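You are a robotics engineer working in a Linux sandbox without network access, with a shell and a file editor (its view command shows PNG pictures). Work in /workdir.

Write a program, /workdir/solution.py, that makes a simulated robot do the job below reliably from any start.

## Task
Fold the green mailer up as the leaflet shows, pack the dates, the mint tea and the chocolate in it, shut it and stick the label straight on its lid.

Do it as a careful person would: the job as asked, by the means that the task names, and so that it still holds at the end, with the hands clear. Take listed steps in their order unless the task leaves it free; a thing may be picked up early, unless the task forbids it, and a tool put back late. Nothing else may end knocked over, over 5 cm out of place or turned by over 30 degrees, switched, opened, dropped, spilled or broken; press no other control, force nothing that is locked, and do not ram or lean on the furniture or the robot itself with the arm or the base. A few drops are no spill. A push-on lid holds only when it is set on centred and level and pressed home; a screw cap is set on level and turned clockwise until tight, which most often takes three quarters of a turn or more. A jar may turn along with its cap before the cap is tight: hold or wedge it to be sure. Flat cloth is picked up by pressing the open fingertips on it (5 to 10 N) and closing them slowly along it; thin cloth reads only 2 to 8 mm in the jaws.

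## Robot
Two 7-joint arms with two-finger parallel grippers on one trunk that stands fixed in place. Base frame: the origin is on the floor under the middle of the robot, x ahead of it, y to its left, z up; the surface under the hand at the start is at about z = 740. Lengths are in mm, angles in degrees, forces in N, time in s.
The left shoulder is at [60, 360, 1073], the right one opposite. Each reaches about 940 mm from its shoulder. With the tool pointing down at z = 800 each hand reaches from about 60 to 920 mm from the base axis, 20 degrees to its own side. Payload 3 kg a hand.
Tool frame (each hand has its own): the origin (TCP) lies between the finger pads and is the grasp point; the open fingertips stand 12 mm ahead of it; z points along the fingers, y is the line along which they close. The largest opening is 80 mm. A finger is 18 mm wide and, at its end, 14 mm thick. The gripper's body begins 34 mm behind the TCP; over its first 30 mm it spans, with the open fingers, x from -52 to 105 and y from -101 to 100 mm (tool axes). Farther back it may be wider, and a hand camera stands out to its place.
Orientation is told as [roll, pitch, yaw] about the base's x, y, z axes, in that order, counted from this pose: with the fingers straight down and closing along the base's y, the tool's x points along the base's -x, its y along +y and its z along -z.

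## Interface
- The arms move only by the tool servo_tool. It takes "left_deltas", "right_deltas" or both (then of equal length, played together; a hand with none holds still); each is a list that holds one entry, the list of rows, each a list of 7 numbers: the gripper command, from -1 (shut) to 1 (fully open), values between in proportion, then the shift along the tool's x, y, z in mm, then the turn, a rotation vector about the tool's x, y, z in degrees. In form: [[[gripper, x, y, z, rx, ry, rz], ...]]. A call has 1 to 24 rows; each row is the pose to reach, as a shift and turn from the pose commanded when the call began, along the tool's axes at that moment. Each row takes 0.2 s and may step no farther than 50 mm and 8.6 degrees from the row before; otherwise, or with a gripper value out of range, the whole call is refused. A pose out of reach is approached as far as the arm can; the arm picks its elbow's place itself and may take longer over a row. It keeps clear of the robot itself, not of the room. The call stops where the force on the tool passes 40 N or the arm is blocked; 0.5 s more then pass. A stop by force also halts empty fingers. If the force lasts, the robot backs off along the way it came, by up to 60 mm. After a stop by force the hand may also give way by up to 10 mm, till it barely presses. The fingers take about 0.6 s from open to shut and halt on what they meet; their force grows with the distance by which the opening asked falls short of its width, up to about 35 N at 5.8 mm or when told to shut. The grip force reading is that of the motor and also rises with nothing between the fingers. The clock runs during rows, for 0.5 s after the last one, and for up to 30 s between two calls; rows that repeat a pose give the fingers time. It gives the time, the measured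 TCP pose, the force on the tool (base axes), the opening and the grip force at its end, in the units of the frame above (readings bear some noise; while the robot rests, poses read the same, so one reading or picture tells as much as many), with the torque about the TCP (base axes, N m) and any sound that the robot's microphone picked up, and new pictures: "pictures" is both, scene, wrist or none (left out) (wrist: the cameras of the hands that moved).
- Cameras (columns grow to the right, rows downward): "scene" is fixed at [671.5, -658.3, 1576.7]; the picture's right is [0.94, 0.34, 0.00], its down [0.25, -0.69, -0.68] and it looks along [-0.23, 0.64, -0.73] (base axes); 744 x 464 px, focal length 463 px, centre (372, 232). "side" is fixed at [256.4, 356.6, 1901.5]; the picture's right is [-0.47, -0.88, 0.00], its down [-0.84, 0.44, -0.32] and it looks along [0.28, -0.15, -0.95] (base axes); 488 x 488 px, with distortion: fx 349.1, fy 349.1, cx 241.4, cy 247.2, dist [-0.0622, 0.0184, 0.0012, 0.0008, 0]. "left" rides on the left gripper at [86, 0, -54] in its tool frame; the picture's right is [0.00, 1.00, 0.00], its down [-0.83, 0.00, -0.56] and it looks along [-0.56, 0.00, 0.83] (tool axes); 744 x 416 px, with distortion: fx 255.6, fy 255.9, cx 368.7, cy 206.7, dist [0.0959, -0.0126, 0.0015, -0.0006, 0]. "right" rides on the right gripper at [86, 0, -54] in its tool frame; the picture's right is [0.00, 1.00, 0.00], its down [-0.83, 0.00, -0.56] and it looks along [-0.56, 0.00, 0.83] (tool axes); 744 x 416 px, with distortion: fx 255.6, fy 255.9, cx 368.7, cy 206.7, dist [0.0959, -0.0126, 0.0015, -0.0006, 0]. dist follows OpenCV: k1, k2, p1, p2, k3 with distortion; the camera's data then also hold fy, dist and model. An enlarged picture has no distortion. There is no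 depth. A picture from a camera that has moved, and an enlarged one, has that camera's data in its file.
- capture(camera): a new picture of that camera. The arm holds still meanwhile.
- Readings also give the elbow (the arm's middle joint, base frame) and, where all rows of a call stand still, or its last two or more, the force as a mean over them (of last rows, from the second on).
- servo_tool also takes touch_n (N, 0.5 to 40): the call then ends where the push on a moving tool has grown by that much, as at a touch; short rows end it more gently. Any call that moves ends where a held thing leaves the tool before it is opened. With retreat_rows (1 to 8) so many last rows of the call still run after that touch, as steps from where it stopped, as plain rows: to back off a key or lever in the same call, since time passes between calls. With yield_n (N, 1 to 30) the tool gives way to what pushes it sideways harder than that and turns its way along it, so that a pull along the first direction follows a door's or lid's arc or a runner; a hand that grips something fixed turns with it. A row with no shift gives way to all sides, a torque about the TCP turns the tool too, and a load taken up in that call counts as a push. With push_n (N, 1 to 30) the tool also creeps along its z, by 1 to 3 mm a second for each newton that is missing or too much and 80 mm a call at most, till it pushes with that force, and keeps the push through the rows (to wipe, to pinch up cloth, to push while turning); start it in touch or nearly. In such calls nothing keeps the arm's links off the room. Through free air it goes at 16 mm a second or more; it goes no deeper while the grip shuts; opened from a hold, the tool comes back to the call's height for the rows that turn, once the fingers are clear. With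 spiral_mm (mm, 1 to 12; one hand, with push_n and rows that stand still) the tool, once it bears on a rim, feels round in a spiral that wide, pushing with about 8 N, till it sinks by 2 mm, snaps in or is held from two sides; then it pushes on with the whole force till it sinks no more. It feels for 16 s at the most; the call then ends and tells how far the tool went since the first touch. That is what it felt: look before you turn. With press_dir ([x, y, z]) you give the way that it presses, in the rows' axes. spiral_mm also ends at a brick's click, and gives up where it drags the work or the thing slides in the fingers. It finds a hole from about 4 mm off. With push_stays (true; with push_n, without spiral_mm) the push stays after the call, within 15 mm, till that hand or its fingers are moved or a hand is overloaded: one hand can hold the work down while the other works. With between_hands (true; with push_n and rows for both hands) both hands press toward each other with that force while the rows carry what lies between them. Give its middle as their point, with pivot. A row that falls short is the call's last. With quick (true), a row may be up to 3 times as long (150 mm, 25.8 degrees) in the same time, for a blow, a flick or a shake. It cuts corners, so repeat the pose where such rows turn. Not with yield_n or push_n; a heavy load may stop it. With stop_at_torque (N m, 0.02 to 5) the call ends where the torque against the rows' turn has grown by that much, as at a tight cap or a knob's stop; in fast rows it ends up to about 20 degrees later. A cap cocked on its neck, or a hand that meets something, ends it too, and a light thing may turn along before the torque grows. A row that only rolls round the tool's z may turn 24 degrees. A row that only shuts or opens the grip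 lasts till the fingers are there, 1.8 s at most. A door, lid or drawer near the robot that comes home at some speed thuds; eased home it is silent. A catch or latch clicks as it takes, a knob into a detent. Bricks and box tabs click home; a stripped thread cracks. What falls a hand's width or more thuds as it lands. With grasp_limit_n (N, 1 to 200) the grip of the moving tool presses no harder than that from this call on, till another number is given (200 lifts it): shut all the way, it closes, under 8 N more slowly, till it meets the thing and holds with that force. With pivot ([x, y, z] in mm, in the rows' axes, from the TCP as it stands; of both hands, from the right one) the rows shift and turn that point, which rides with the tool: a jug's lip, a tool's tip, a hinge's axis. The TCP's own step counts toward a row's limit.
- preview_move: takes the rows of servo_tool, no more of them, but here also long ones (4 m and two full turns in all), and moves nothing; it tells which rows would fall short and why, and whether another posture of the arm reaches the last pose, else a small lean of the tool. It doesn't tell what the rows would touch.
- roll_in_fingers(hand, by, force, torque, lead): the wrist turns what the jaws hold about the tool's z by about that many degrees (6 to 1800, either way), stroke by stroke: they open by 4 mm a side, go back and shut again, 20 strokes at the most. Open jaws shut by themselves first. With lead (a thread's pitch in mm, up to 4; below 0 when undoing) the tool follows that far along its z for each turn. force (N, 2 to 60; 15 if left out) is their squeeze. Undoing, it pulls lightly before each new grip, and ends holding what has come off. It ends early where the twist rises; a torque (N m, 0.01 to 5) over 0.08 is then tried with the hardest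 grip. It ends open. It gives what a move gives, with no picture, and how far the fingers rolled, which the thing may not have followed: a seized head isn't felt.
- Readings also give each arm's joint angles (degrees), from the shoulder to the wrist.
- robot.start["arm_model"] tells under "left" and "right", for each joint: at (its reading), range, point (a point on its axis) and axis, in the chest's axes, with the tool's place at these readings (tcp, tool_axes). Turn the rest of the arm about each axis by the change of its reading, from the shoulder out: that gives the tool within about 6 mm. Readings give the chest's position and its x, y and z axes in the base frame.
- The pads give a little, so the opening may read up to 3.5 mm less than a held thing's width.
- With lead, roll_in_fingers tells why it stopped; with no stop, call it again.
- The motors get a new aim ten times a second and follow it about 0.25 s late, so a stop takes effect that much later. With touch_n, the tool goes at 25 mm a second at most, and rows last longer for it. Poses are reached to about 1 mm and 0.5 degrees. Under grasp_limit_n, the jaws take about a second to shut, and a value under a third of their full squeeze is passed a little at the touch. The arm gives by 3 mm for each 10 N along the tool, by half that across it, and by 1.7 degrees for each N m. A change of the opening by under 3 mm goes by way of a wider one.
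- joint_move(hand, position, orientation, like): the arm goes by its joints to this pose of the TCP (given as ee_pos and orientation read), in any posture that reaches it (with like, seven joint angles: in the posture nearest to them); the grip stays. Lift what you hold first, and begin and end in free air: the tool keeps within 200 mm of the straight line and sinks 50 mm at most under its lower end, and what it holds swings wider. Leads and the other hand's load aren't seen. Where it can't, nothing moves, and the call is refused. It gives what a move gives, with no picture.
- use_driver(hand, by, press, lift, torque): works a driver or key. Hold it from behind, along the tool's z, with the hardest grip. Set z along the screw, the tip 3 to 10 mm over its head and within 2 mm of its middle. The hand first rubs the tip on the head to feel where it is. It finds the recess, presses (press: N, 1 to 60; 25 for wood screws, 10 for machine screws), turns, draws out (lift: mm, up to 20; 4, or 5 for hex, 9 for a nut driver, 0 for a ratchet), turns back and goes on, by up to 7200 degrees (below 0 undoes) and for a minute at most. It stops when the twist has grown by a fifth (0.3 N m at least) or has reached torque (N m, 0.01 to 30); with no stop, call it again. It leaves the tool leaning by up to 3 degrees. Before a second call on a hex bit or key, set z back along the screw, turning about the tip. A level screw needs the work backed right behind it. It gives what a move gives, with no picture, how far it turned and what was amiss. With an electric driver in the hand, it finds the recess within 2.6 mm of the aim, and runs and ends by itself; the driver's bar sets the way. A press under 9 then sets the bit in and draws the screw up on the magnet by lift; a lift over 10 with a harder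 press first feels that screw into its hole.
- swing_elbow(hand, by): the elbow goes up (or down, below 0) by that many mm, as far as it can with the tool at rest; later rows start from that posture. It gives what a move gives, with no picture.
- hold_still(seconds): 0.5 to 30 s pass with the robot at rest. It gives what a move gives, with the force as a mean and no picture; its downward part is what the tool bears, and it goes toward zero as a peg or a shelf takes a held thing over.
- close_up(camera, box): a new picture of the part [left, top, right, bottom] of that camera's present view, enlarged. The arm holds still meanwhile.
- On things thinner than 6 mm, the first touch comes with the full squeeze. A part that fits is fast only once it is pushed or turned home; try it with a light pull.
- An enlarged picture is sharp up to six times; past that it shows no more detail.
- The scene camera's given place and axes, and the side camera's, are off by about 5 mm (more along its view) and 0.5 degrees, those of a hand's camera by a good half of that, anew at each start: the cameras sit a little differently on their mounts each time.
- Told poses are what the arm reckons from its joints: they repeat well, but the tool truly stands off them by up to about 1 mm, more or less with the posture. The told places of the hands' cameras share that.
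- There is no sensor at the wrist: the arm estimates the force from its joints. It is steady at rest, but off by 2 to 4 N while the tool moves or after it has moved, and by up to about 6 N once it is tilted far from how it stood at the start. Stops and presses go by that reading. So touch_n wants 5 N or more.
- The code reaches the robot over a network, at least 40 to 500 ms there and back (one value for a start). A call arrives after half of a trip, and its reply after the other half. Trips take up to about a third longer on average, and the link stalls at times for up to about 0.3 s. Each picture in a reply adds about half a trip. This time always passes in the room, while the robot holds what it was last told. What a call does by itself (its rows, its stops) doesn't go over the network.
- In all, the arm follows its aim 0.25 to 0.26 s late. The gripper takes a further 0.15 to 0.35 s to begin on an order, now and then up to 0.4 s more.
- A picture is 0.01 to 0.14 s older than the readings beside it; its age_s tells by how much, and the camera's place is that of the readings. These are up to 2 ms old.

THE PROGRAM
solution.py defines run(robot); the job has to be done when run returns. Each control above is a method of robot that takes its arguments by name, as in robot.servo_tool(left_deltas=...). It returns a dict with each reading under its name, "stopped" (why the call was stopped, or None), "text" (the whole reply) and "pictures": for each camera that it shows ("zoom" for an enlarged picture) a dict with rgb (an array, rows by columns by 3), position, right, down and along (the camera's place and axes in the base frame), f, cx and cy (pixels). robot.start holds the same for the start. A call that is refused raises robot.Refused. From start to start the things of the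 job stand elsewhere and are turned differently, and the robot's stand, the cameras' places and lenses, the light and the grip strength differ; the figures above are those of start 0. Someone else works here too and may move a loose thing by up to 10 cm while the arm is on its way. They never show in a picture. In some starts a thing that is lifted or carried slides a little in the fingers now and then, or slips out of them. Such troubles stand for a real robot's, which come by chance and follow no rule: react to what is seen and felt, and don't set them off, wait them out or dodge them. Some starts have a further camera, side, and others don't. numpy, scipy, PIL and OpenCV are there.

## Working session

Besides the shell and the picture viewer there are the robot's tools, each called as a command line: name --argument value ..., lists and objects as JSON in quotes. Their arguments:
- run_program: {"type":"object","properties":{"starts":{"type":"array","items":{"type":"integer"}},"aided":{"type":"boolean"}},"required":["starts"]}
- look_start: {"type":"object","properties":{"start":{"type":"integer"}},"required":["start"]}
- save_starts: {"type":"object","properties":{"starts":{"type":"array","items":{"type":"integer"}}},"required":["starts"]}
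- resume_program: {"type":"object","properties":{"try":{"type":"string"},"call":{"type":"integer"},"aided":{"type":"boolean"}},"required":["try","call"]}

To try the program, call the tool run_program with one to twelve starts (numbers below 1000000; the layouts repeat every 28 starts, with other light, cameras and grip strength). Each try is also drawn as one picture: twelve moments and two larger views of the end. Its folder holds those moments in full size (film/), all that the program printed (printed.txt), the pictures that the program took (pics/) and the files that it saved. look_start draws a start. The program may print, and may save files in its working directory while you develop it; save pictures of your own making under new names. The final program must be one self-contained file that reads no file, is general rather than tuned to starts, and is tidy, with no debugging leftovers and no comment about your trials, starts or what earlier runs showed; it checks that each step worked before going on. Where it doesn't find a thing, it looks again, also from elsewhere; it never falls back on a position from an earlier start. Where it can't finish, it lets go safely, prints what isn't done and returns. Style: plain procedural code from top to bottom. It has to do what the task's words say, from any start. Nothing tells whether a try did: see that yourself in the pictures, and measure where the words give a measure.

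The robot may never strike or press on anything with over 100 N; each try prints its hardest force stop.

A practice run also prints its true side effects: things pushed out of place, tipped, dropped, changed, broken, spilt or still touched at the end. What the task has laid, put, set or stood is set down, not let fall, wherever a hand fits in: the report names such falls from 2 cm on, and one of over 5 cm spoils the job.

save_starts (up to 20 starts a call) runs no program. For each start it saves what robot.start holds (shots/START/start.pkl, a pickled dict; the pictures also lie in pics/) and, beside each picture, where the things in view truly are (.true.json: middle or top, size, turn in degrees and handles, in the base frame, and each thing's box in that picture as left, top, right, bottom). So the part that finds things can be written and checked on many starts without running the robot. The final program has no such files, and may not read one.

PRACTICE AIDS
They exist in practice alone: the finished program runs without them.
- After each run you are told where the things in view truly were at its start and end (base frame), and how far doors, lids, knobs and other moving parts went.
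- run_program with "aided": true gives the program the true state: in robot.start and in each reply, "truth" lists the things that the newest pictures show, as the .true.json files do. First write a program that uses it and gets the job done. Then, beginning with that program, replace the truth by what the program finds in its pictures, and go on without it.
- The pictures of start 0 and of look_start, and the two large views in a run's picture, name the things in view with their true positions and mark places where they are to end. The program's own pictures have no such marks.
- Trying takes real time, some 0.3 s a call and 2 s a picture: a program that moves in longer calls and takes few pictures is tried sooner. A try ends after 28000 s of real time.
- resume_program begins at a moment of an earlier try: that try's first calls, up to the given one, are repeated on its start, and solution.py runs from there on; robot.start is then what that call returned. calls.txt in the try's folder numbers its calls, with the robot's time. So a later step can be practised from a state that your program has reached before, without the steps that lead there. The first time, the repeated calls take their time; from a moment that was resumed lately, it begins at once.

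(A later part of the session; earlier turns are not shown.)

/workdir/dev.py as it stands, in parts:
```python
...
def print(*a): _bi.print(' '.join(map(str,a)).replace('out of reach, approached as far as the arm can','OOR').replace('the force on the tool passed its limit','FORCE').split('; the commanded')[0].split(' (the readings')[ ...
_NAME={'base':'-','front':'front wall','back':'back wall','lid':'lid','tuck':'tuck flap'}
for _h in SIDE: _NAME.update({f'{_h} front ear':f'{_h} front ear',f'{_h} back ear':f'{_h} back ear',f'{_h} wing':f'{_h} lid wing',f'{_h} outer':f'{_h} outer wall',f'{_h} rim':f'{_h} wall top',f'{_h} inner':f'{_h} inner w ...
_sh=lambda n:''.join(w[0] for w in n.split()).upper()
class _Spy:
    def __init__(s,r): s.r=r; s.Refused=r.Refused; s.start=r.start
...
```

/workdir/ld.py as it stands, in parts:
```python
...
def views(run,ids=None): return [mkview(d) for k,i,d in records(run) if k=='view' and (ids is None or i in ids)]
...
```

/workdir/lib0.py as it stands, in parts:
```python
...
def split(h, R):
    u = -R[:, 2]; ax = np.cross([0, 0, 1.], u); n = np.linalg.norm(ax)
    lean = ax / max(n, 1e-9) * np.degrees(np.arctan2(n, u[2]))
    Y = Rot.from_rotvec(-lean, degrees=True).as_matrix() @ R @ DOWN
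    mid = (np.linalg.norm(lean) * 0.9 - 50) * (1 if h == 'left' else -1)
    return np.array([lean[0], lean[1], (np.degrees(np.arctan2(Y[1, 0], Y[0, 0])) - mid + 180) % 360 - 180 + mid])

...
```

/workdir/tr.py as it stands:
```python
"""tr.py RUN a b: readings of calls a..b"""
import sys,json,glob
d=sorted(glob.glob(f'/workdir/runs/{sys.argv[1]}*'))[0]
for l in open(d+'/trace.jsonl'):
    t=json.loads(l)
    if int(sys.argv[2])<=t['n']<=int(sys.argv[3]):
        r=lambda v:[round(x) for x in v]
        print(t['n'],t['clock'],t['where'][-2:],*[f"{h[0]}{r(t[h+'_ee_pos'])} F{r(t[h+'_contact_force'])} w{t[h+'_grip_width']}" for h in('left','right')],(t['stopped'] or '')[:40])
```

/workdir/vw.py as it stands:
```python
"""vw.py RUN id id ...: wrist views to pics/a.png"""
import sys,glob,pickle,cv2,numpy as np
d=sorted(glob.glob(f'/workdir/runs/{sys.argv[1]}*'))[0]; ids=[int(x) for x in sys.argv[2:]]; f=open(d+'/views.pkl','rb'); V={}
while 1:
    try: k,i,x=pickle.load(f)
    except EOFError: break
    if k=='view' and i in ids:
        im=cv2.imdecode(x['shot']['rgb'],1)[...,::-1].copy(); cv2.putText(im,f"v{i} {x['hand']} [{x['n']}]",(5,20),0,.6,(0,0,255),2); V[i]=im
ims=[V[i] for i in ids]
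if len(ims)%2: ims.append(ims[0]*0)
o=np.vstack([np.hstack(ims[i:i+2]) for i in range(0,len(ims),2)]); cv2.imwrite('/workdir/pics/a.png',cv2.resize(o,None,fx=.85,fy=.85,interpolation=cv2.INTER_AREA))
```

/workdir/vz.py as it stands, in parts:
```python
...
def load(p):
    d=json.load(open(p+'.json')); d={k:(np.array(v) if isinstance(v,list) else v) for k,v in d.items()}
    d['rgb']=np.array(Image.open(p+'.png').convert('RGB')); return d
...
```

```bash
cd /workdir; sed -n '/^def press_label/,/^# -----/p' runs/075_start28/solution.py; python3 tr.py 077_start459806 417 430 | cut -c1-110; python3 tr.py 077_start660691 445 478| cut -c1-110; python3 tr.py 077_start97964 466 506| cut -c1-110
```

```text
def press_label(attempt):
    """Press the whole label on with the fingertips, and measure how it lies."""
    look({'lid': (79, 94)})
    lid = panel_poses(known)[list(PANELS).index('lid')]
    flat = mailer() @ shift(-LABEL_PINCH, LABEL_Y, LID_TOP)
    (_, _, _, _, _, skew), frame = fit_label([picture(hand) for hand in SIDE], flat, (8, 8, 2, 2, 3, 10))
    middle = into(mailer(), out_of(frame, (LABEL_PINCH, 0, 0)))
    settle('right', by('right', y=-100))
    settle('left', at(middle[0] + 27, middle[1], LID_TOP + 20, grip=FIST))
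    for grip in (FIST, 34):
        for x in middle[0] + np.linspace(27, -27, 5):
            top = into(mailer(), out_of(lid, (2 * WALL_X + HEIGHT - x, 0, 0)))[2]
            go('left', *[at(x, middle[1], top + z, grip=grip) for z in (7, 7, 0, -5, -5, -5, 7)], step=13)
    park('left', by('left', z=60))
    look({'lid': (79, 94)})
    require('lid', 81)
    print(f'The label lies {abs(skew):.1f} degrees off square.')


# ---------------------------------------------------------------- the job
417 1059.6 ['stick_label:1474', 'park:765'] l[451, 340, 917] F[3, 0, 0] w79.9 r[410, -64, 922] F[2, 0, -3] w79
422 1064.5 ['press_label:1483'] l[451, 340, 917] F[1, 0, 0] w79.9 r[400, -163, 921] F[2, 0, -2] w79.7 
423 1067.3 ['press_label:1484'] l[479, 118, 848] F[2, 0, 1] w1.2 r[400, -163, 921] F[3, 1, -2] w79.7 
424 1068.9 ['press_label:1488'] l[478, 118, 828] F[-1, 1, 4] w1.2 r[400, -163, 921] F[1, 1, -2] w79.7 
425 1070.4 ['press_label:1489', 'bear_down:231'] l[478, 118, 828] F[-2, 3, 11] w1.2 r[400, -163, 921] F[1, 1, 
426 1071.6 ['press_label:1489', 'bear_down:231'] l[478, 118, 828] F[-2, 3, 13] w1.2 r[400, -163, 922] F[0, 1, 
427 1073.5 ['press_label:1488'] l[464, 119, 828] F[1, 0, 0] w1.2 r[400, -163, 921] F[2, 0, -2] w79.7 stopped i
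428 1074.8 ['press_label:1488'] l[478, 118, 836] F[1, -2, -1] w1.2 r[400, -163, 921] F[2, -1, -2] w79.7 
429 1076.6 ['clear_away:1535', 'let_go:779'] l[477, 118, 836] F[1, -2, -1] w13.2 r[400, -163, 921] F[2, 0, -2]
430 1079.6 ['clear_away:1535', 'let_go:784'] l[478, 118, 945] F[1, -2, 0] w13.2 r[400, -163, 921] F[2, 0, -3] 
445 1017.0 ['stick_label:1474', 'park:765'] l[445, 189, 918] F[-1, 2, 1] w79.6 r[499, -214, 921] F[0, 2, 2] w7
450 1020.4 ['press_label:1483'] l[445, 189, 918] F[0, 3, 1] w79.6 r[512, -313, 921] F[1, 0, 0] w79.7 
451 1023.0 ['press_label:1484'] l[523, -20, 847] F[0, 2, 2] w1.0 r[512, -313, 922] F[2, 0, 1] w79.7 
452 1024.5 ['press_label:1488'] l[522, -21, 829] F[1, 1, 0] w1.0 r[512, -313, 922] F[2, -1, 0] w79.7 
453 1025.7 ['press_label:1489', 'bear_down:231'] l[522, -21, 828] F[-1, 3, 6] w1.4 r[512, -313, 922] F[2, -1, 
454 1026.7 ['press_label:1489', 'bear_down:231'] l[522, -21, 828] F[-2, 4, 8] w1.4 r[512, -313, 922] F[2, -1, 
455 1028.1 ['press_label:1488'] l[509, -22, 828] F[-1, 2, 2] w1.0 r[512, -313, 922] F[2, -1, 1] w79.7 
456 1029.4 ['press_label:1489', 'bear_down:231'] l[509, -23, 828] F[-3, 3, 7] w1.4 r[512, -313, 922] F[1, -1, 
457 1030.4 ['press_label:1489', 'bear_down:231'] l[509, -23, 828] F[-4, 5, 12] w1.4 r[512, -313, 922] F[1, -1,
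458 1031.8 ['press_label:1488'] l[496, -24, 827] F[0, 0, 2] w1.0 r[512, -313, 922] F[2, -1, 1] w79.7 
459 1033.0 ['press_label:1489', 'bear_down:231'] l[496, -24, 827] F[-2, 2, 8] w1.4 r[512, -313, 922] F[1, -1, 
460 1034.1 ['press_label:1489', 'bear_down:231'] l[496, -24, 827] F[-3, 3, 10] w1.4 r[512, -313, 922] F[1, 0, 
461 1035.5 ['press_label:1488'] l[482, -26, 826] F[-1, 0, 5] w1.0 r[512, -313, 922] F[0, 1, 0] w79.7 
462 1036.8 ['press_label:1489', 'bear_down:231'] l[482, -26, 826] F[-2, 2, 10] w1.2 r[512, -313, 922] F[0, 1, 
463 1037.8 ['press_label:1489', 'bear_down:231'] l[482, -26, 826] F[-3, 3, 14] w1.2 r[512, -313, 922] F[0, 1, 
464 1039.2 ['press_label:1488'] l[469, -27, 826] F[-2, 1, 2] w1.2 r[512, -313, 922] F[0, 1, 0] w79.7 
465 1040.5 ['press_label:1489', 'bear_down:231'] l[469, -28, 826] F[-3, 2, 7] w1.2 r[512, -313, 922] F[0, 1, 0
466 1041.5 ['press_label:1489', 'bear_down:231'] l[469, -28, 826] F[-4, 3, 12] w1.2 r[512, -313, 922] F[0, 1, 
467 1043.5 ['press_label:1488'] l[523, -21, 828] F[0, 2, 1] w34.2 r[512, -313, 922] F[0, 1, 0] w79.7 
468 1044.8 ['press_label:1489', 'bear_down:231'] l[522, -21, 828] F[-2, 4, 6] w34.3 r[512, -313, 922] F[1, 1, 
469 1045.8 ['press_label:1489', 'bear_down:231'] l[522, -21, 828] F[-2, 4, 9] w34.3 r[512, -313, 922] F[0, 1, 
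470 1047.2 ['press_label:1488'] l[509, -23, 828] F[-1, 0, 2] w34.2 r[512, -313, 922] F[1, 0, 0] w79.7 
471 1048.5 ['press_label:1489', 'bear_down:231'] l[509, -23, 827] F[-3, 3, 8] w34.3 r[512, -313, 922] F[1, 0, 
472 1049.5 ['press_label:1489', 'bear_down:231'] l[509, -23, 827] F[-4, 4, 10] w34.3 r[512, -313, 922] F[1, 0,
473 1051.0 ['press_label:1488'] l[496, -24, 827] F[1, 2, 4] w34.3 r[512, -313, 922] F[1, 0, 0] w79.7 
474 1052.2 ['press_label:1489', 'bear_down:231'] l[496, -24, 827] F[-1, 4, 10] w34.3 r[512, -313, 922] F[1, 0,
475 1053.2 ['press_label:1489', 'bear_down:231'] l[496, -24, 827] F[-2, 4, 12] w34.3 r[512, -313, 922] F[1, 0,
476 1054.9 ['press_label:1488'] l[482, -26, 826] F[-1, 3, 5] w34.3 r[512, -313, 922] F[2, 0, 0] w79.7 stopped 
477 1056.0 ['press_label:1488'] l[496, -24, 833] F[0, 2, 2] w34.2 r[512, -313, 922] F[2, 0, 0] w79.7 
478 1057.6 ['clear_away:1535', 'let_go:779'] l[496, -24, 833] F[0, 2, 2] w46.2 r[512, -313, 922] F[2, 0, 1] w7
469 1133.5 ['press_label:1483'] l[500, 230, 916] F[0, -1, 0] w80.1 r[500, -276, 921] F[0, 0, -1] w79.8 
470 1136.2 ['press_label:1484'] l[551, 12, 848] F[1, 0, 0] w2.6 r[500, -276, 921] F[-1, -1, -1] w79.8 
471 1137.8 ['press_label:1488'] l[551, 12, 829] F[0, 1, 4] w2.6 r[500, -276, 921] F[0, 0, -2] w79.8 
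472 1139.2 ['press_label:1489', 'bear_down:231'] l[552, 12, 829] F[-1, 2, 10] w2.9 r[500, -276, 921] F[0, 0, -
473 1140.3 ['press_label:1489', 'bear_down:231'] l[552, 12, 829] F[-1, 3, 12] w2.9 r[500, -276, 921] F[0, 0, -
474 1141.5 ['press_label:1489', 'bear_down:231'] l[552, 12, 829] F[1, 3, 13] w2.9 r[500, -276, 921] F[0, 0, -1
475 1143.0 ['press_label:1488'] l[538, 12, 829] F[2, -1, 4] w2.9 r[500, -276, 921] F[0, -1, 0] w79.8 
476 1144.4 ['press_label:1489', 'bear_down:231'] l[538, 12, 828] F[0, 1, 11] w2.9 r[500, -276, 921] F[-1, -1, 
477 1145.5 ['press_label:1489', 'bear_down:231'] l[538, 12, 828] F[0, 1, 13] w2.9 r[500, -276, 921] F[-1, -1, 
478 1147.1 ['press_label:1488'] l[524, 12, 828] F[1, -1, 2] w2.9 r[500, -276, 921] F[0, -1, -1] w79.8 
479 1148.5 ['press_label:1489', 'bear_down:231'] l[525, 12, 828] F[-1, 1, 9] w2.9 r[500, -276, 921] F[0, -2, -
480 1149.7 ['press_label:1489', 'bear_down:231'] l[525, 12, 828] F[-1, 1, 11] w2.9 r[500, -276, 921] F[0, -2, 
481 1151.2 ['press_label:1488'] l[510, 12, 827] F[2, 0, 3] w2.6 r[500, -276, 921] F[0, -1, -2] w79.8 
482 1152.6 ['press_label:1489', 'bear_down:231'] l[511, 12, 827] F[-1, 2, 10] w2.9 r[500, -276, 921] F[0, -1, 
483 1153.7 ['press_label:1489', 'bear_down:231'] l[511, 12, 827] F[-1, 2, 12] w2.9 r[500, -276, 921] F[0, -1, 
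484 1155.3 ['press_label:1488'] l[497, 12, 826] F[0, 0, 4] w2.9 r[500, -276, 921] F[0, -1, -1] w79.8 
485 1156.7 ['press_label:1489', 'bear_down:231'] l[497, 12, 826] F[-1, 1, 10] w2.9 r[500, -276, 921] F[0, 0, 0
486 1157.8 ['press_label:1489', 'bear_down:231'] l[497, 12, 826] F[-1, 2, 12] w2.9 r[500, -276, 921] F[0, 0, 0
487 1160.0 ['press_label:1488'] l[551, 12, 829] F[0, 0, 5] w33.8 r[500, -276, 921] F[-1, 0, -2] w79.8 
488 1161.3 ['press_label:1489', 'bear_down:231'] l[552, 12, 829] F[0, 1, 10] w33.8 r[500, -276, 921] F[-1, -1,
489 1162.5 ['press_label:1489', 'bear_down:231'] l[552, 12, 828] F[2, 1, 11] w33.8 r[500, -276, 921] F[0, -1, 
490 1163.7 ['press_label:1489', 'bear_down:231'] l[552, 12, 828] F[1, 2, 13] w33.8 r[500, -276, 921] F[-1, -1,
491 1165.2 ['press_label:1488'] l[537, 12, 828] F[0, 0, 2] w33.8 r[500, -276, 921] F[0, -1, -1] w79.8 
492 1166.6 ['press_label:1489', 'bear_down:231'] l[538, 12, 828] F[-2, 2, 10] w33.8 r[500, -276, 921] F[0, 0, 
493 1167.8 ['press_label:1489', 'bear_down:231'] l[538, 12, 828] F[-2, 2, 12] w33.8 r[500, -276, 921] F[0, 0, 
494 1169.3 ['press_label:1488'] l[524, 12, 827] F[0, 0, 4] w33.8 r[500, -276, 921] F[0, -1, -2] w79.8 
495 1170.7 ['press_label:1489', 'bear_down:231'] l[524, 12, 827] F[-1, 2, 11] w33.8 r[500, -276, 921] F[0, -1,
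496 1171.8 ['press_label:1489', 'bear_down:231'] l[524, 12, 827] F[-1, 2, 10] w33.8 r[500, -276, 921] F[0, 0, 
497 1173.0 ['press_label:1489', 'bear_down:231'] l[525, 12, 827] F[0, 2, 14] w33.8 r[500, -276, 921] F[0, -1, 
498 1174.6 ['press_label:1488'] l[510, 12, 827] F[1, 0, 2] w33.8 r[500, -276, 921] F[0, 0, -1] w79.8 
499 1175.9 ['press_label:1489', 'bear_down:231'] l[511, 12, 826] F[-1, 2, 10] w33.8 r[500, -276, 921] F[0, -1,
500 1177.5 ['press_label:1488'] l[497, 12, 826] F[0, 2, 4] w33.8 r[500, -276, 921] F[1, -1, -1] w79.8 
501 1178.9 ['press_label:1489', 'bear_down:231'] l[497, 12, 826] F[-2, 3, 10] w33.8 r[500, -276, 921] F[0, -2,
502 1180.0 ['press_label:1489', 'bear_down:231'] l[498, 12, 826] F[-2, 2, 10] w33.8 r[500, -276, 921] F[0, -2,
503 1181.2 ['press_label:1489', 'bear_down:231'] l[498, 12, 826] F[-2, 2, 12] w33.8 r[500, -276, 921] F[0, -2,
504 1184.8 ['press_label:1490', 'park:765'] l[503, 230, 922] F[2, -1, -1] w79.8 r[500, -276, 921] F[-1, -2, -1
```

```bash
cd /workdir; python3 vw.py 077_start97964 130 131 134 135
```

```text
(no output)
```

View /workdir/pics/a.png

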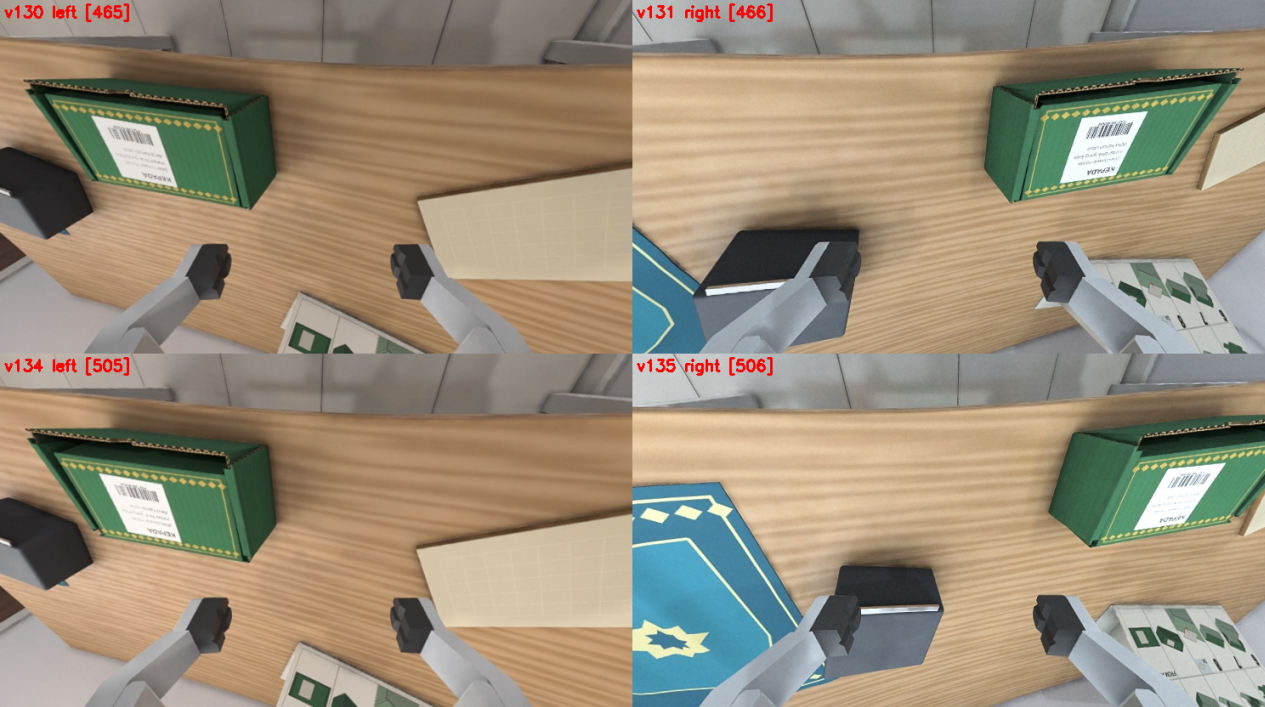

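```bash
cd /workdir; cat > x/slipv.py <<'E'
import glob,pickle,cv2,numpy as np
ims=[]
for s,ns in (('210539',(363,408)),('290616',(410,412)),('685028',(378,423,451)),('863530',(392,)),('975414',(376,))):
    f=open(f'/workdir/runs/077_start{s}/views.pkl','rb'); V=[]
    while 1:
        try: k,i,x=pickle.load(f)
        except EOFError: break
        if k=='view' and x['hand']=='left': V.append((i,x))
    for n in ns:
        i,x=min(V,key=lambda v:abs(v[1]['n']-n)); im=cv2.imdecode(x['shot']['rgb'],1)[...,::-1][:,100:644].copy(); cv2.putText(im,f"{s} v{i} [{x['n']}]",(5,20),0,.6,(0,0,255),2); ims.append(im)
o=np.vstack([np.hstack(ims[i:i+3]) for i in range(0,9,3)]); cv2.imwrite('/workdir/pics/a.png',cv2.resize(o,None,fx=.8,fy=.8,interpolation=cv2.INTER_AREA))
E
python3 x/slipv.py; cat src/20_vision.py | sed -n 1,140p; cat src/40_room.py
```

```text
# ---------------------------------------------------------------- the mailer as a hinged sheet

def rectangle(x0, x1, y0, y1):
    return [(x0, y0), (x1, y0), (x1, y1), (x0, y1)]


def mailer_panels():
    """For each panel: the one it hangs on, a point of its crease, the crease's axis, its outline."""
    panels = {
        'base': (None, (51.3, 0), (0, 1), rectangle(-51.3, 51.3, -103, 103)),
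        'front': ('base', (-51.3, 0), (0, 1), rectangle(-124.3, -51.3, -100, 100)),
        'back': ('base', (51.3, 0), (0, -1), rectangle(51.3, 124.3, -100, 100)),
        'lid': ('back', (124.3, 0), (0, -1), rectangle(124.3, 223.6, -92, 92)),
        'tuck': ('lid', (223.6, 0), (0, -1), [(223.6, -87), (268, -87), (283.5, -80.5), (290, -65),
                                              (290, 65), (283.5, 80.5), (268, 87), (223.6, 87)])}
    ear = np.array([(54.5, 100), (122, 100), (120.5, 123), (106, 146.5), (54.5, 146.5)])
    wing = [(126.5, 92), (128, 104), (134, 119), (146, 135.5), (168, 155.5), (195, 155.5), (217, 92)]
    inner = [(-48.5, 183), (48.5, 183), (45.5, 253), (-45.5, 253)]
    for hand, s in SIDE.items():
        for name, parent, y, outline in (
                ('front ear', 'front', 100, ear * [-1, 1]), ('back ear', 'back', 100, ear),
                ('wing', 'lid', 92, wing), ('outer', 'base', 103, rectangle(-52.5, 52.5, 103, 176)),
                ('rim', hand + ' outer', 176, rectangle(-48.5, 48.5, 176, 183)),
                ('inner', hand + ' rim', 183, inner)):
            panels[f'{hand} {name}'] = parent, (0, s * y), (s, 0), np.array(outline) * [1, s]
    return panels


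def make_sheet(outlines, half, spacing):
    """Convex panels as half planes, and points along their borders with the outward normals."""
    planes, points, normals, owner = {}, [], [], []
    for name, outline in outlines.items():
        corners = np.array(outline, float)
        sides = np.roll(corners, -1, axis=0) - corners
        outward = unit_rows(sides[:, ::-1] * [1, -1])
        outward *= np.sign(outward[0] @ (corners[0] - corners.mean(axis=0)))
        planes[name] = outward, (outward * corners).sum(axis=1)
        for corner, side, normal in zip(corners, sides, outward):
            count = int(np.linalg.norm(side) / spacing)
            for i in range(count):
                points.append([*corner + side * (i + 1) / (count + 1), half])
                normals.append([*normal, 0])
                owner.append(name)
    points, normals = np.array(points), np.array(normals)
    beyond = (points + 0.5 * normals)[:, :2]
    crease = np.any([(beyond @ n.T - d).max(axis=1) < 0 for n, d in planes.values()], axis=0)
    return SimpleNamespace(planes=planes, points=points, normals=normals, crease=crease, half=half,
                           owner=np.array([list(planes).index(name) for name in owner]))


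def panel_poses(values):
    """The base counts as a fold too: a barely raised lid outweighs it and tips it up."""
    poses = {}
    for name, (parent, crease, axis, _) in PANELS.items():
        fold = turn(axis[0] * values[name], axis[1] * values[name])
        fold[:3, 3] = [*crease, HALF_CARD] - fold[:3, :3] @ [*crease, HALF_CARD]
        poses[name] = (poses[parent] if parent else mailer(values)) @ fold
    return np.array(list(poses.values()))


PANELS = mailer_panels()
FOLDS = {name: (-45 if 'ear' in name else -9, 111) for name in PANELS if name != 'base'} | {'lid': (-81, 96)}
BOX = make_sheet({name: panel[3] for name, panel in PANELS.items()}, HALF_CARD, 6)
BOX.poses, BOX.colour = panel_poses, 'green'
FRINGE = 0.25  # pixels of a border that the colour masks lose
GRAIN = 0.7    # borders are matched in steps of a pixel, but of no fewer millimetres than this
SEAT = {hand: [f'{hand} camera {i}' for i in range(6)] for hand in SIDE}


# ---------------------------------------------------------------- pictures

def picture(hand):
    """A picture from a hand's camera, with its colours sorted and the hands that may hide things."""
    shot = rig.robot.capture(camera=hand)['pictures'][hand]
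    return make_view(hand, shot, {h: (measured(h), opening(h)) for h in SIDE})


def make_view(hand, shot, hands):
    pose = shift(*shot['position'])
    pose[:3, :3] = np.transpose([shot['right'], shot['down'], shot['along']])
    rgb = cv2.GaussianBlur(np.asarray(shot['rgb'], np.float32), (0, 0), 0.6) + 6
    red, blue = np.log(rgb[..., 0] / rgb[..., 1]), np.log(rgb[..., 2] / rgb[..., 1])
    light = rgb.min(axis=2) / np.percentile(rgb.min(axis=2), 99.8)
    wood = (red > 0.08) & (red - blue > 0.3)
    colours = {
        'green': ramp(-red, 0.02, 0.32) * ramp(-blue, 0, 0.08),
        'white': ramp(light, 0.4, 0.9) * ramp(abs(red - blue), 0.4, 0.15),
        'wood': wood,
        'dates': ramp(red + blue, 0.08, 0.22) * ramp(red, 0.03, 0.1) * ramp(blue, -0.2, -0.1),
        'mint tea': ramp(-red, 0.06, 0.2) * ramp(blue, -0.18, -0.1) * ramp(blue, 0.18, 0.1),
        'chocolate': ramp(red - np.median(np.r_[red[wood], 0.2]), 0.06, 0.13) * ramp(red - blue, 0.4, 0.55)}
    return SimpleNamespace(hand=hand, shot=shot, pose=pose, hands=hands,
                           colours={name: np.float32(mask) for name, mask in colours.items()})


def camera(view, values=known):
    seat = [values[name] for name in SEAT[view.hand]]
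    return view.pose @ shift(*seat[:3]) @ turn(*seat[3:])


def project(view, points, values=known):
    """Pixels of points; those outside of the lens's field get a place outside of the picture."""
    shot, local = view.shot, into(camera(view, values), points)
    x, y = np.moveaxis(np.clip(local[..., :2] / np.maximum(local[..., 2:], 1), -1.9, 1.9), -1, 0)
    k1, k2, p1, p2, k3 = shot.get('dist', np.zeros(5))
    r = np.minimum(x * x + y * y, 4)
    radial = 1 + r * (k1 + r * (k2 + r * k3))
    u = x * radial + 2 * p1 * x * y + p2 * (r + 2 * x * x)
    v = y * radial + 2 * p2 * x * y + p1 * (r + 2 * y * y)
    return np.stack([shot['f'] * u + shot['cx'], shot.get('fy', shot['f']) * v + shot['cy']], axis=-1) - 0.5


def sample(view, colour, pixels):
    return cv2.remap(view.colours[colour], np.float32(pixels), None, cv2.INTER_LINEAR, borderMode=cv2.BORDER_REPLICATE)


def in_picture(view, pixels):
    return np.all((pixels > 4) & (pixels < np.array(view.shot['rgb'].shape[1::-1]) - 5), axis=-1)


def in_sight(view, points):
    """Which points lie within the picture and behind no part of a hand."""
    seen = in_picture(view, project(view, points))
    for hand, (pose, grip) in view.hands.items():
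        parts = [((-23, -104, -130), (23, 104, -32)), ((-55, -20, -83), (-25, 20, -42))]
        for s in (1, -1):
            parts += [((-11, s * (grip / 2 - 2), -10), (11, s * (grip / 2 + 18), 15)),
                      ((-13, s * (grip / 2 + 4), -36), (13, s * (grip / 2 + 28), -10))]
        if hand != view.hand:
            parts += [((25, -17, -100), (108, 17, -47)), ((-55, -100, -290), (55, 100, -100))]
        eye = into(pose, camera(view)[:3, 3])
        rays = into(pose, points) - eye + 1e-9
        for low, high in parts:
            a, b = (low - eye) / rays, (high - eye) / rays
            seen &= np.minimum(a, b).max(axis=-1).clip(0) > np.maximum(a, b).min(axis=-1).clip(None, 1)
    return seen


# ---------------------------------------------------------------- fitting a sheet to pictures

# ---------------------------------------------------------------- room on the table

CELL = 5
MAP = grid(np.arange(-100, 1300, CELL), np.arange(-900, 900, CELL))
SPOTS = grid(np.arange(350, 720, 10), np.arange(-250, 310, 10))  # where the mailer may be put

# For each stage: where the hands pass low beside the mailer, and the points that each has to reach.
STAGES = {
    'wing': ([(120, 320, -175, -90), (230, 275, -235, -175)], [('right', 215, -130), ('left', -25, 20)]),
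    'walls': ([(290, 410, -75, 5), (-100, 100, 190, 335)], [('right', 300, -50), ('right', -120, -36), ('left', 0, 210)]),
    'left': ([(-130, 70, 100, 400)], [('left', -30, 260), ('right', -50, -60)]),
    'right': ([(-130, 70, -385, -100)], [('right', -30, -260), ('left', -50, 60)]),
    'lid': ([(-100, 160, -230, -100), (-60, 250, -90, 330)], [('left', -40, 70), ('right', -40, -100)])}


def cells(points):
    index = np.rint((points[..., :2] - MAP[0, 0, :2]) / CELL).astype(int).clip(0, np.array(MAP.shape[:2]) - 1)
    return index[..., 0], index[..., 1]


def within(frame, x0, x1, y0, y1):
    x, y, _ = np.moveaxis(into(frame, MAP), -1, 0)
    return (x > x0) & (x < x1) & (y > y0) & (y < y1)


def distance_from(mask):
    return CELL * (ndimage.distance_transform_edt(~mask) - ndimage.distance_transform_edt(mask))


def map_room(views):
    """Map the table: a spot is free if some picture shows bare wood there, or the mailer lies on it."""
    table = MAP + [0, 0, known['z']]
    free = np.any([in_sight(view, table) & (sample(view, 'wood', project(view, table)) > 0.5) for view in views], axis=0)
    free = cv2.morphologyEx(np.uint8(free), cv2.MORPH_OPEN, disc(2))
    flat = into(mailer(), MAP)[..., :2]
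    for normals, offsets in BOX.planes.values():
        free |= (flat @ normals.T - offsets).max(axis=-1) < 10
    parts = ndimage.label(cv2.morphologyEx(free, cv2.MORPH_CLOSE, disc(4)))[0]
    free = parts == parts[cells(mailer()[:3, 3])]
    room.edge = np.percentile(MAP[free.argmax(axis=0)[free.any(axis=0)], 0, 0], 45)
    board = np.any([within(room.places[name], -72, 72, -45, 45) for name in GOODS], axis=0)
    feeder = within(room.places['label'], -12, 135, -62, 62)
    tall = feeder | (~free & (MAP[..., 0] > room.edge + 60) & (distance_from(board | feeder) > 50))
    room.from_tall, room.from_board = distance_from(tall), distance_from(board)


def crowding(places, yaw, zones=(), reaches=()):
    """How badly the hands would fare with the mailer at each of these places."""
    cost = np.zeros(places.shape[:-1])
    for x0, x1, y0, y1 in zones:
        points = out_of(turn(z=yaw), grid(np.linspace(x0, x1, 9), np.linspace(y0, y1, 9)).reshape(-1, 3))
        cost += ((25 - room.from_tall[cells(places[..., None, :] + points)].min(axis=-1)).clip(0) / 6) ** 2
    for hand, x, y in reaches:
        radius = np.linalg.norm((places + out_of(turn(z=yaw), (x, y, 0)))[..., :2] - SHOULDER[hand], axis=-1)
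        cost += ((radius - 770).clip(0) / 6) ** 2 + ((380 - radius).clip(0) / 15) ** 2
    return cost


def obstruction(yaw, margin=20):
    """How badly the mailer itself would fit at each spot, with a margin to the board."""
    points = into(mailer(), placed(panel_poses(known), BOX.owner, BOX.points))[::3]
    index = cells(SPOTS[..., None, :] + out_of(turn(z=yaw), points))
    return (((20 - room.from_tall[index].min(axis=-1)).clip(0) / 4) ** 2
            + (5 * (1 - room.from_board[index].min(axis=-1) / margin).clip(0)) ** 2
            + ((room.edge + 90 - SPOTS[..., 0]).clip(0) / 6) ** 2)


def plan_slide(stage, slack=2.5):
    """Poses (x, y, yaw) that lead the mailer to the best place for a stage; none if it stands well."""
    def cost(yaw):
        liking = ((SPOTS[..., 0] - 470) / 60) ** 2 + ((SPOTS[..., 1] - 30) / 150) ** 2 + (yaw / 12) ** 2
        return liking + obstruction(yaw, 120 if stage == 'lid' else 20) + crowding(SPOTS, yaw, *STAGES[stage])

    away = np.linalg.norm(SPOTS[..., :2] - [known['x'], known['y']], axis=-1)
    costs = {yaw: cost(yaw) for yaw in range(-25, 26, 5)}
    goal = min(costs, key=lambda yaw: costs[yaw].min())
    if cost(wrap(known['yaw'])).flat[away.argmin()] < costs[goal].min() + slack:
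        return []
    yaws = np.linspace(wrap(known['yaw']), goal, max(9, int(abs(wrap(known['yaw']) - goal) / 5)))[1:]
    effort = 0.1 * (grid(range(-4, 5), range(-4, 5)) ** 2).sum(axis=-1)
    totals = [away ** 2]
    for yaw in yaws:
        totals.append(ndimage.grey_erosion(totals[-1], structure=-effort, mode='nearest') + obstruction(yaw))
    path, onward = [], 100 * costs[goal]
    for yaw, total in zip(yaws[::-1], totals[::-1]):
        spot = SPOTS.reshape(-1, 3)[(total + onward).argmin()]
        path.insert(0, (spot[0], spot[1], yaw))
        onward = 0.001 * ((SPOTS - spot) ** 2).sum(axis=-1) + 1e9 * (abs(SPOTS - spot).max(axis=-1) > 41)
    return path
```

View /workdir/pics/a.png

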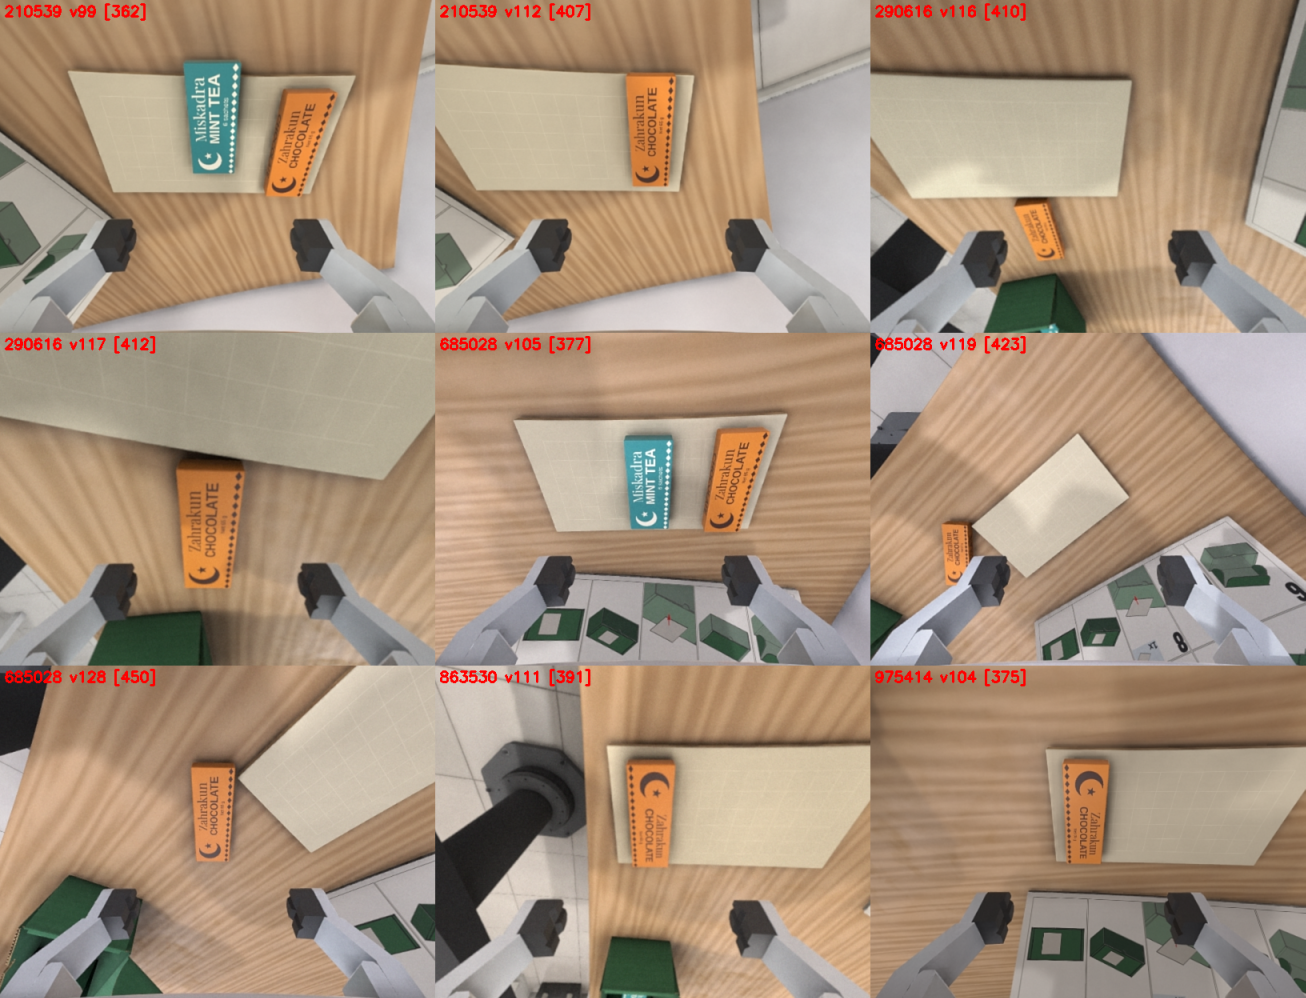

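```bash
cd /workdir; cat > x/moved.py <<'E'
import sys,glob,pickle,json,numpy as np,re
for d in sorted(glob.glob('/workdir/runs/'+sys.argv[1])):
    S={int(re.findall(r'state(\d+)',f)[0]):pickle.load(open(f,'rb')) for f in glob.glob(d+'/state*.pkl')}
    T=[json.loads(l) for l in open(d+'/trace.jsonl')]; o=[]
    if 1 not in S: continue
    P=S[1]['room']['places']
    for k,n in zip((17,18,19),('dates','mint tea','chocolate')):
        g=[t for t in T if t['step']==k and t['where'] and 'feel' in t['where'][-1]]
        if g: o.append(f"{n[0]}:{np.linalg.norm(np.array(g[0]['left_ee_pos'][:2])-P[n][:2,3])-44:.0f}")
    if 23 in S: o.append(f"lab:{np.linalg.norm(S[23]['room']['places']['label'][:2,3]-P['label'][:2,3]):.0f}")
    f=open(d+'/views.pkl','rb')
    while 1:
        try: k,i,x=pickle.load(f)
        except EOFError: break
        if k=='look':
            e=np.hypot(x['before']['x']-x['after']['x'],x['before']['y']-x['after']['y'])
            if e>14: o.append(f"s{x['step']}v{i}:{e:.0f}")
    print(d.split('/')[-1],*o)
E
python3 x/moved.py '07[357]*'
```

```text
073_start1 d:51 m:51 s2v25:21 s20v136:27
073_start10 d:55 m:56
073_start11 d:53 m:50
073_start12 d:52 m:54
073_start13 d:54 m:53
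073_start15 d:49 m:52
073_start16 d:52 m:52
073_start17 d:52 m:52 s3v31:20
073_start19 d:52 m:53 s3v31:16
073_start4 d:49 m:53 s2v25:24 s3v43:16
073_start7 d:50 m:51 s2v19:25
073_start8 d:52 m:48 s2v25:27
075_start28 d:49 m:49 s2v19:15
075_start29 d:51 m:52 s2v19:20
075_start33 d:50 m:53 s3v25:15
075_start41 d:53 m:55
075_start47 s3v43:17
075_start49 d:51 m:53 s2v19:24
075_start50 d:52 m:51 s2v19:20 s3v37:18
075_start51 d:52 m:52
075_start52
075_start53 d:55 m:54
075_start54 d:52 m:53 s3v39:15 s3v45:15
075_start55 d:49 m:51 s3v31:16
077_start210539 d:1 m:-2 c:2 lab:1
077_start290616 d:3 m:-2 c:-4 lab:2 s2v19:17
077_start455264 s14v81:43 s15v83:54 s15v85:53 s15v87:55 s15v91:20 s15v101:28 s15v103:79 s15v105:42 s15v107:46 s15v111:54 s15v113:54 s15v115:48
077_start459806 d:3 m:-4 c:-1 lab:1 s2v19:24
077_start471522 d:4 m:-7 c:1 lab:1 s3v31:18
077_start56009 d:1 m:-3 c:3 lab:1
077_start660691 d:0 m:-2 c:4 lab:2 s3v31:18
077_start685028 d:5 m:-3 c:0 lab:1 s2v25:18
077_start857234 d:5 m:-3 c:0 lab:0
077_start863530 d:5 m:18 c:-0 lab:3 s3v31:18
077_start975414 d:5 m:-2 c:1 lab:2
077_start97964 d:3 m:-6 c:1 lab:1 s2v19:25 s3v37:14
```

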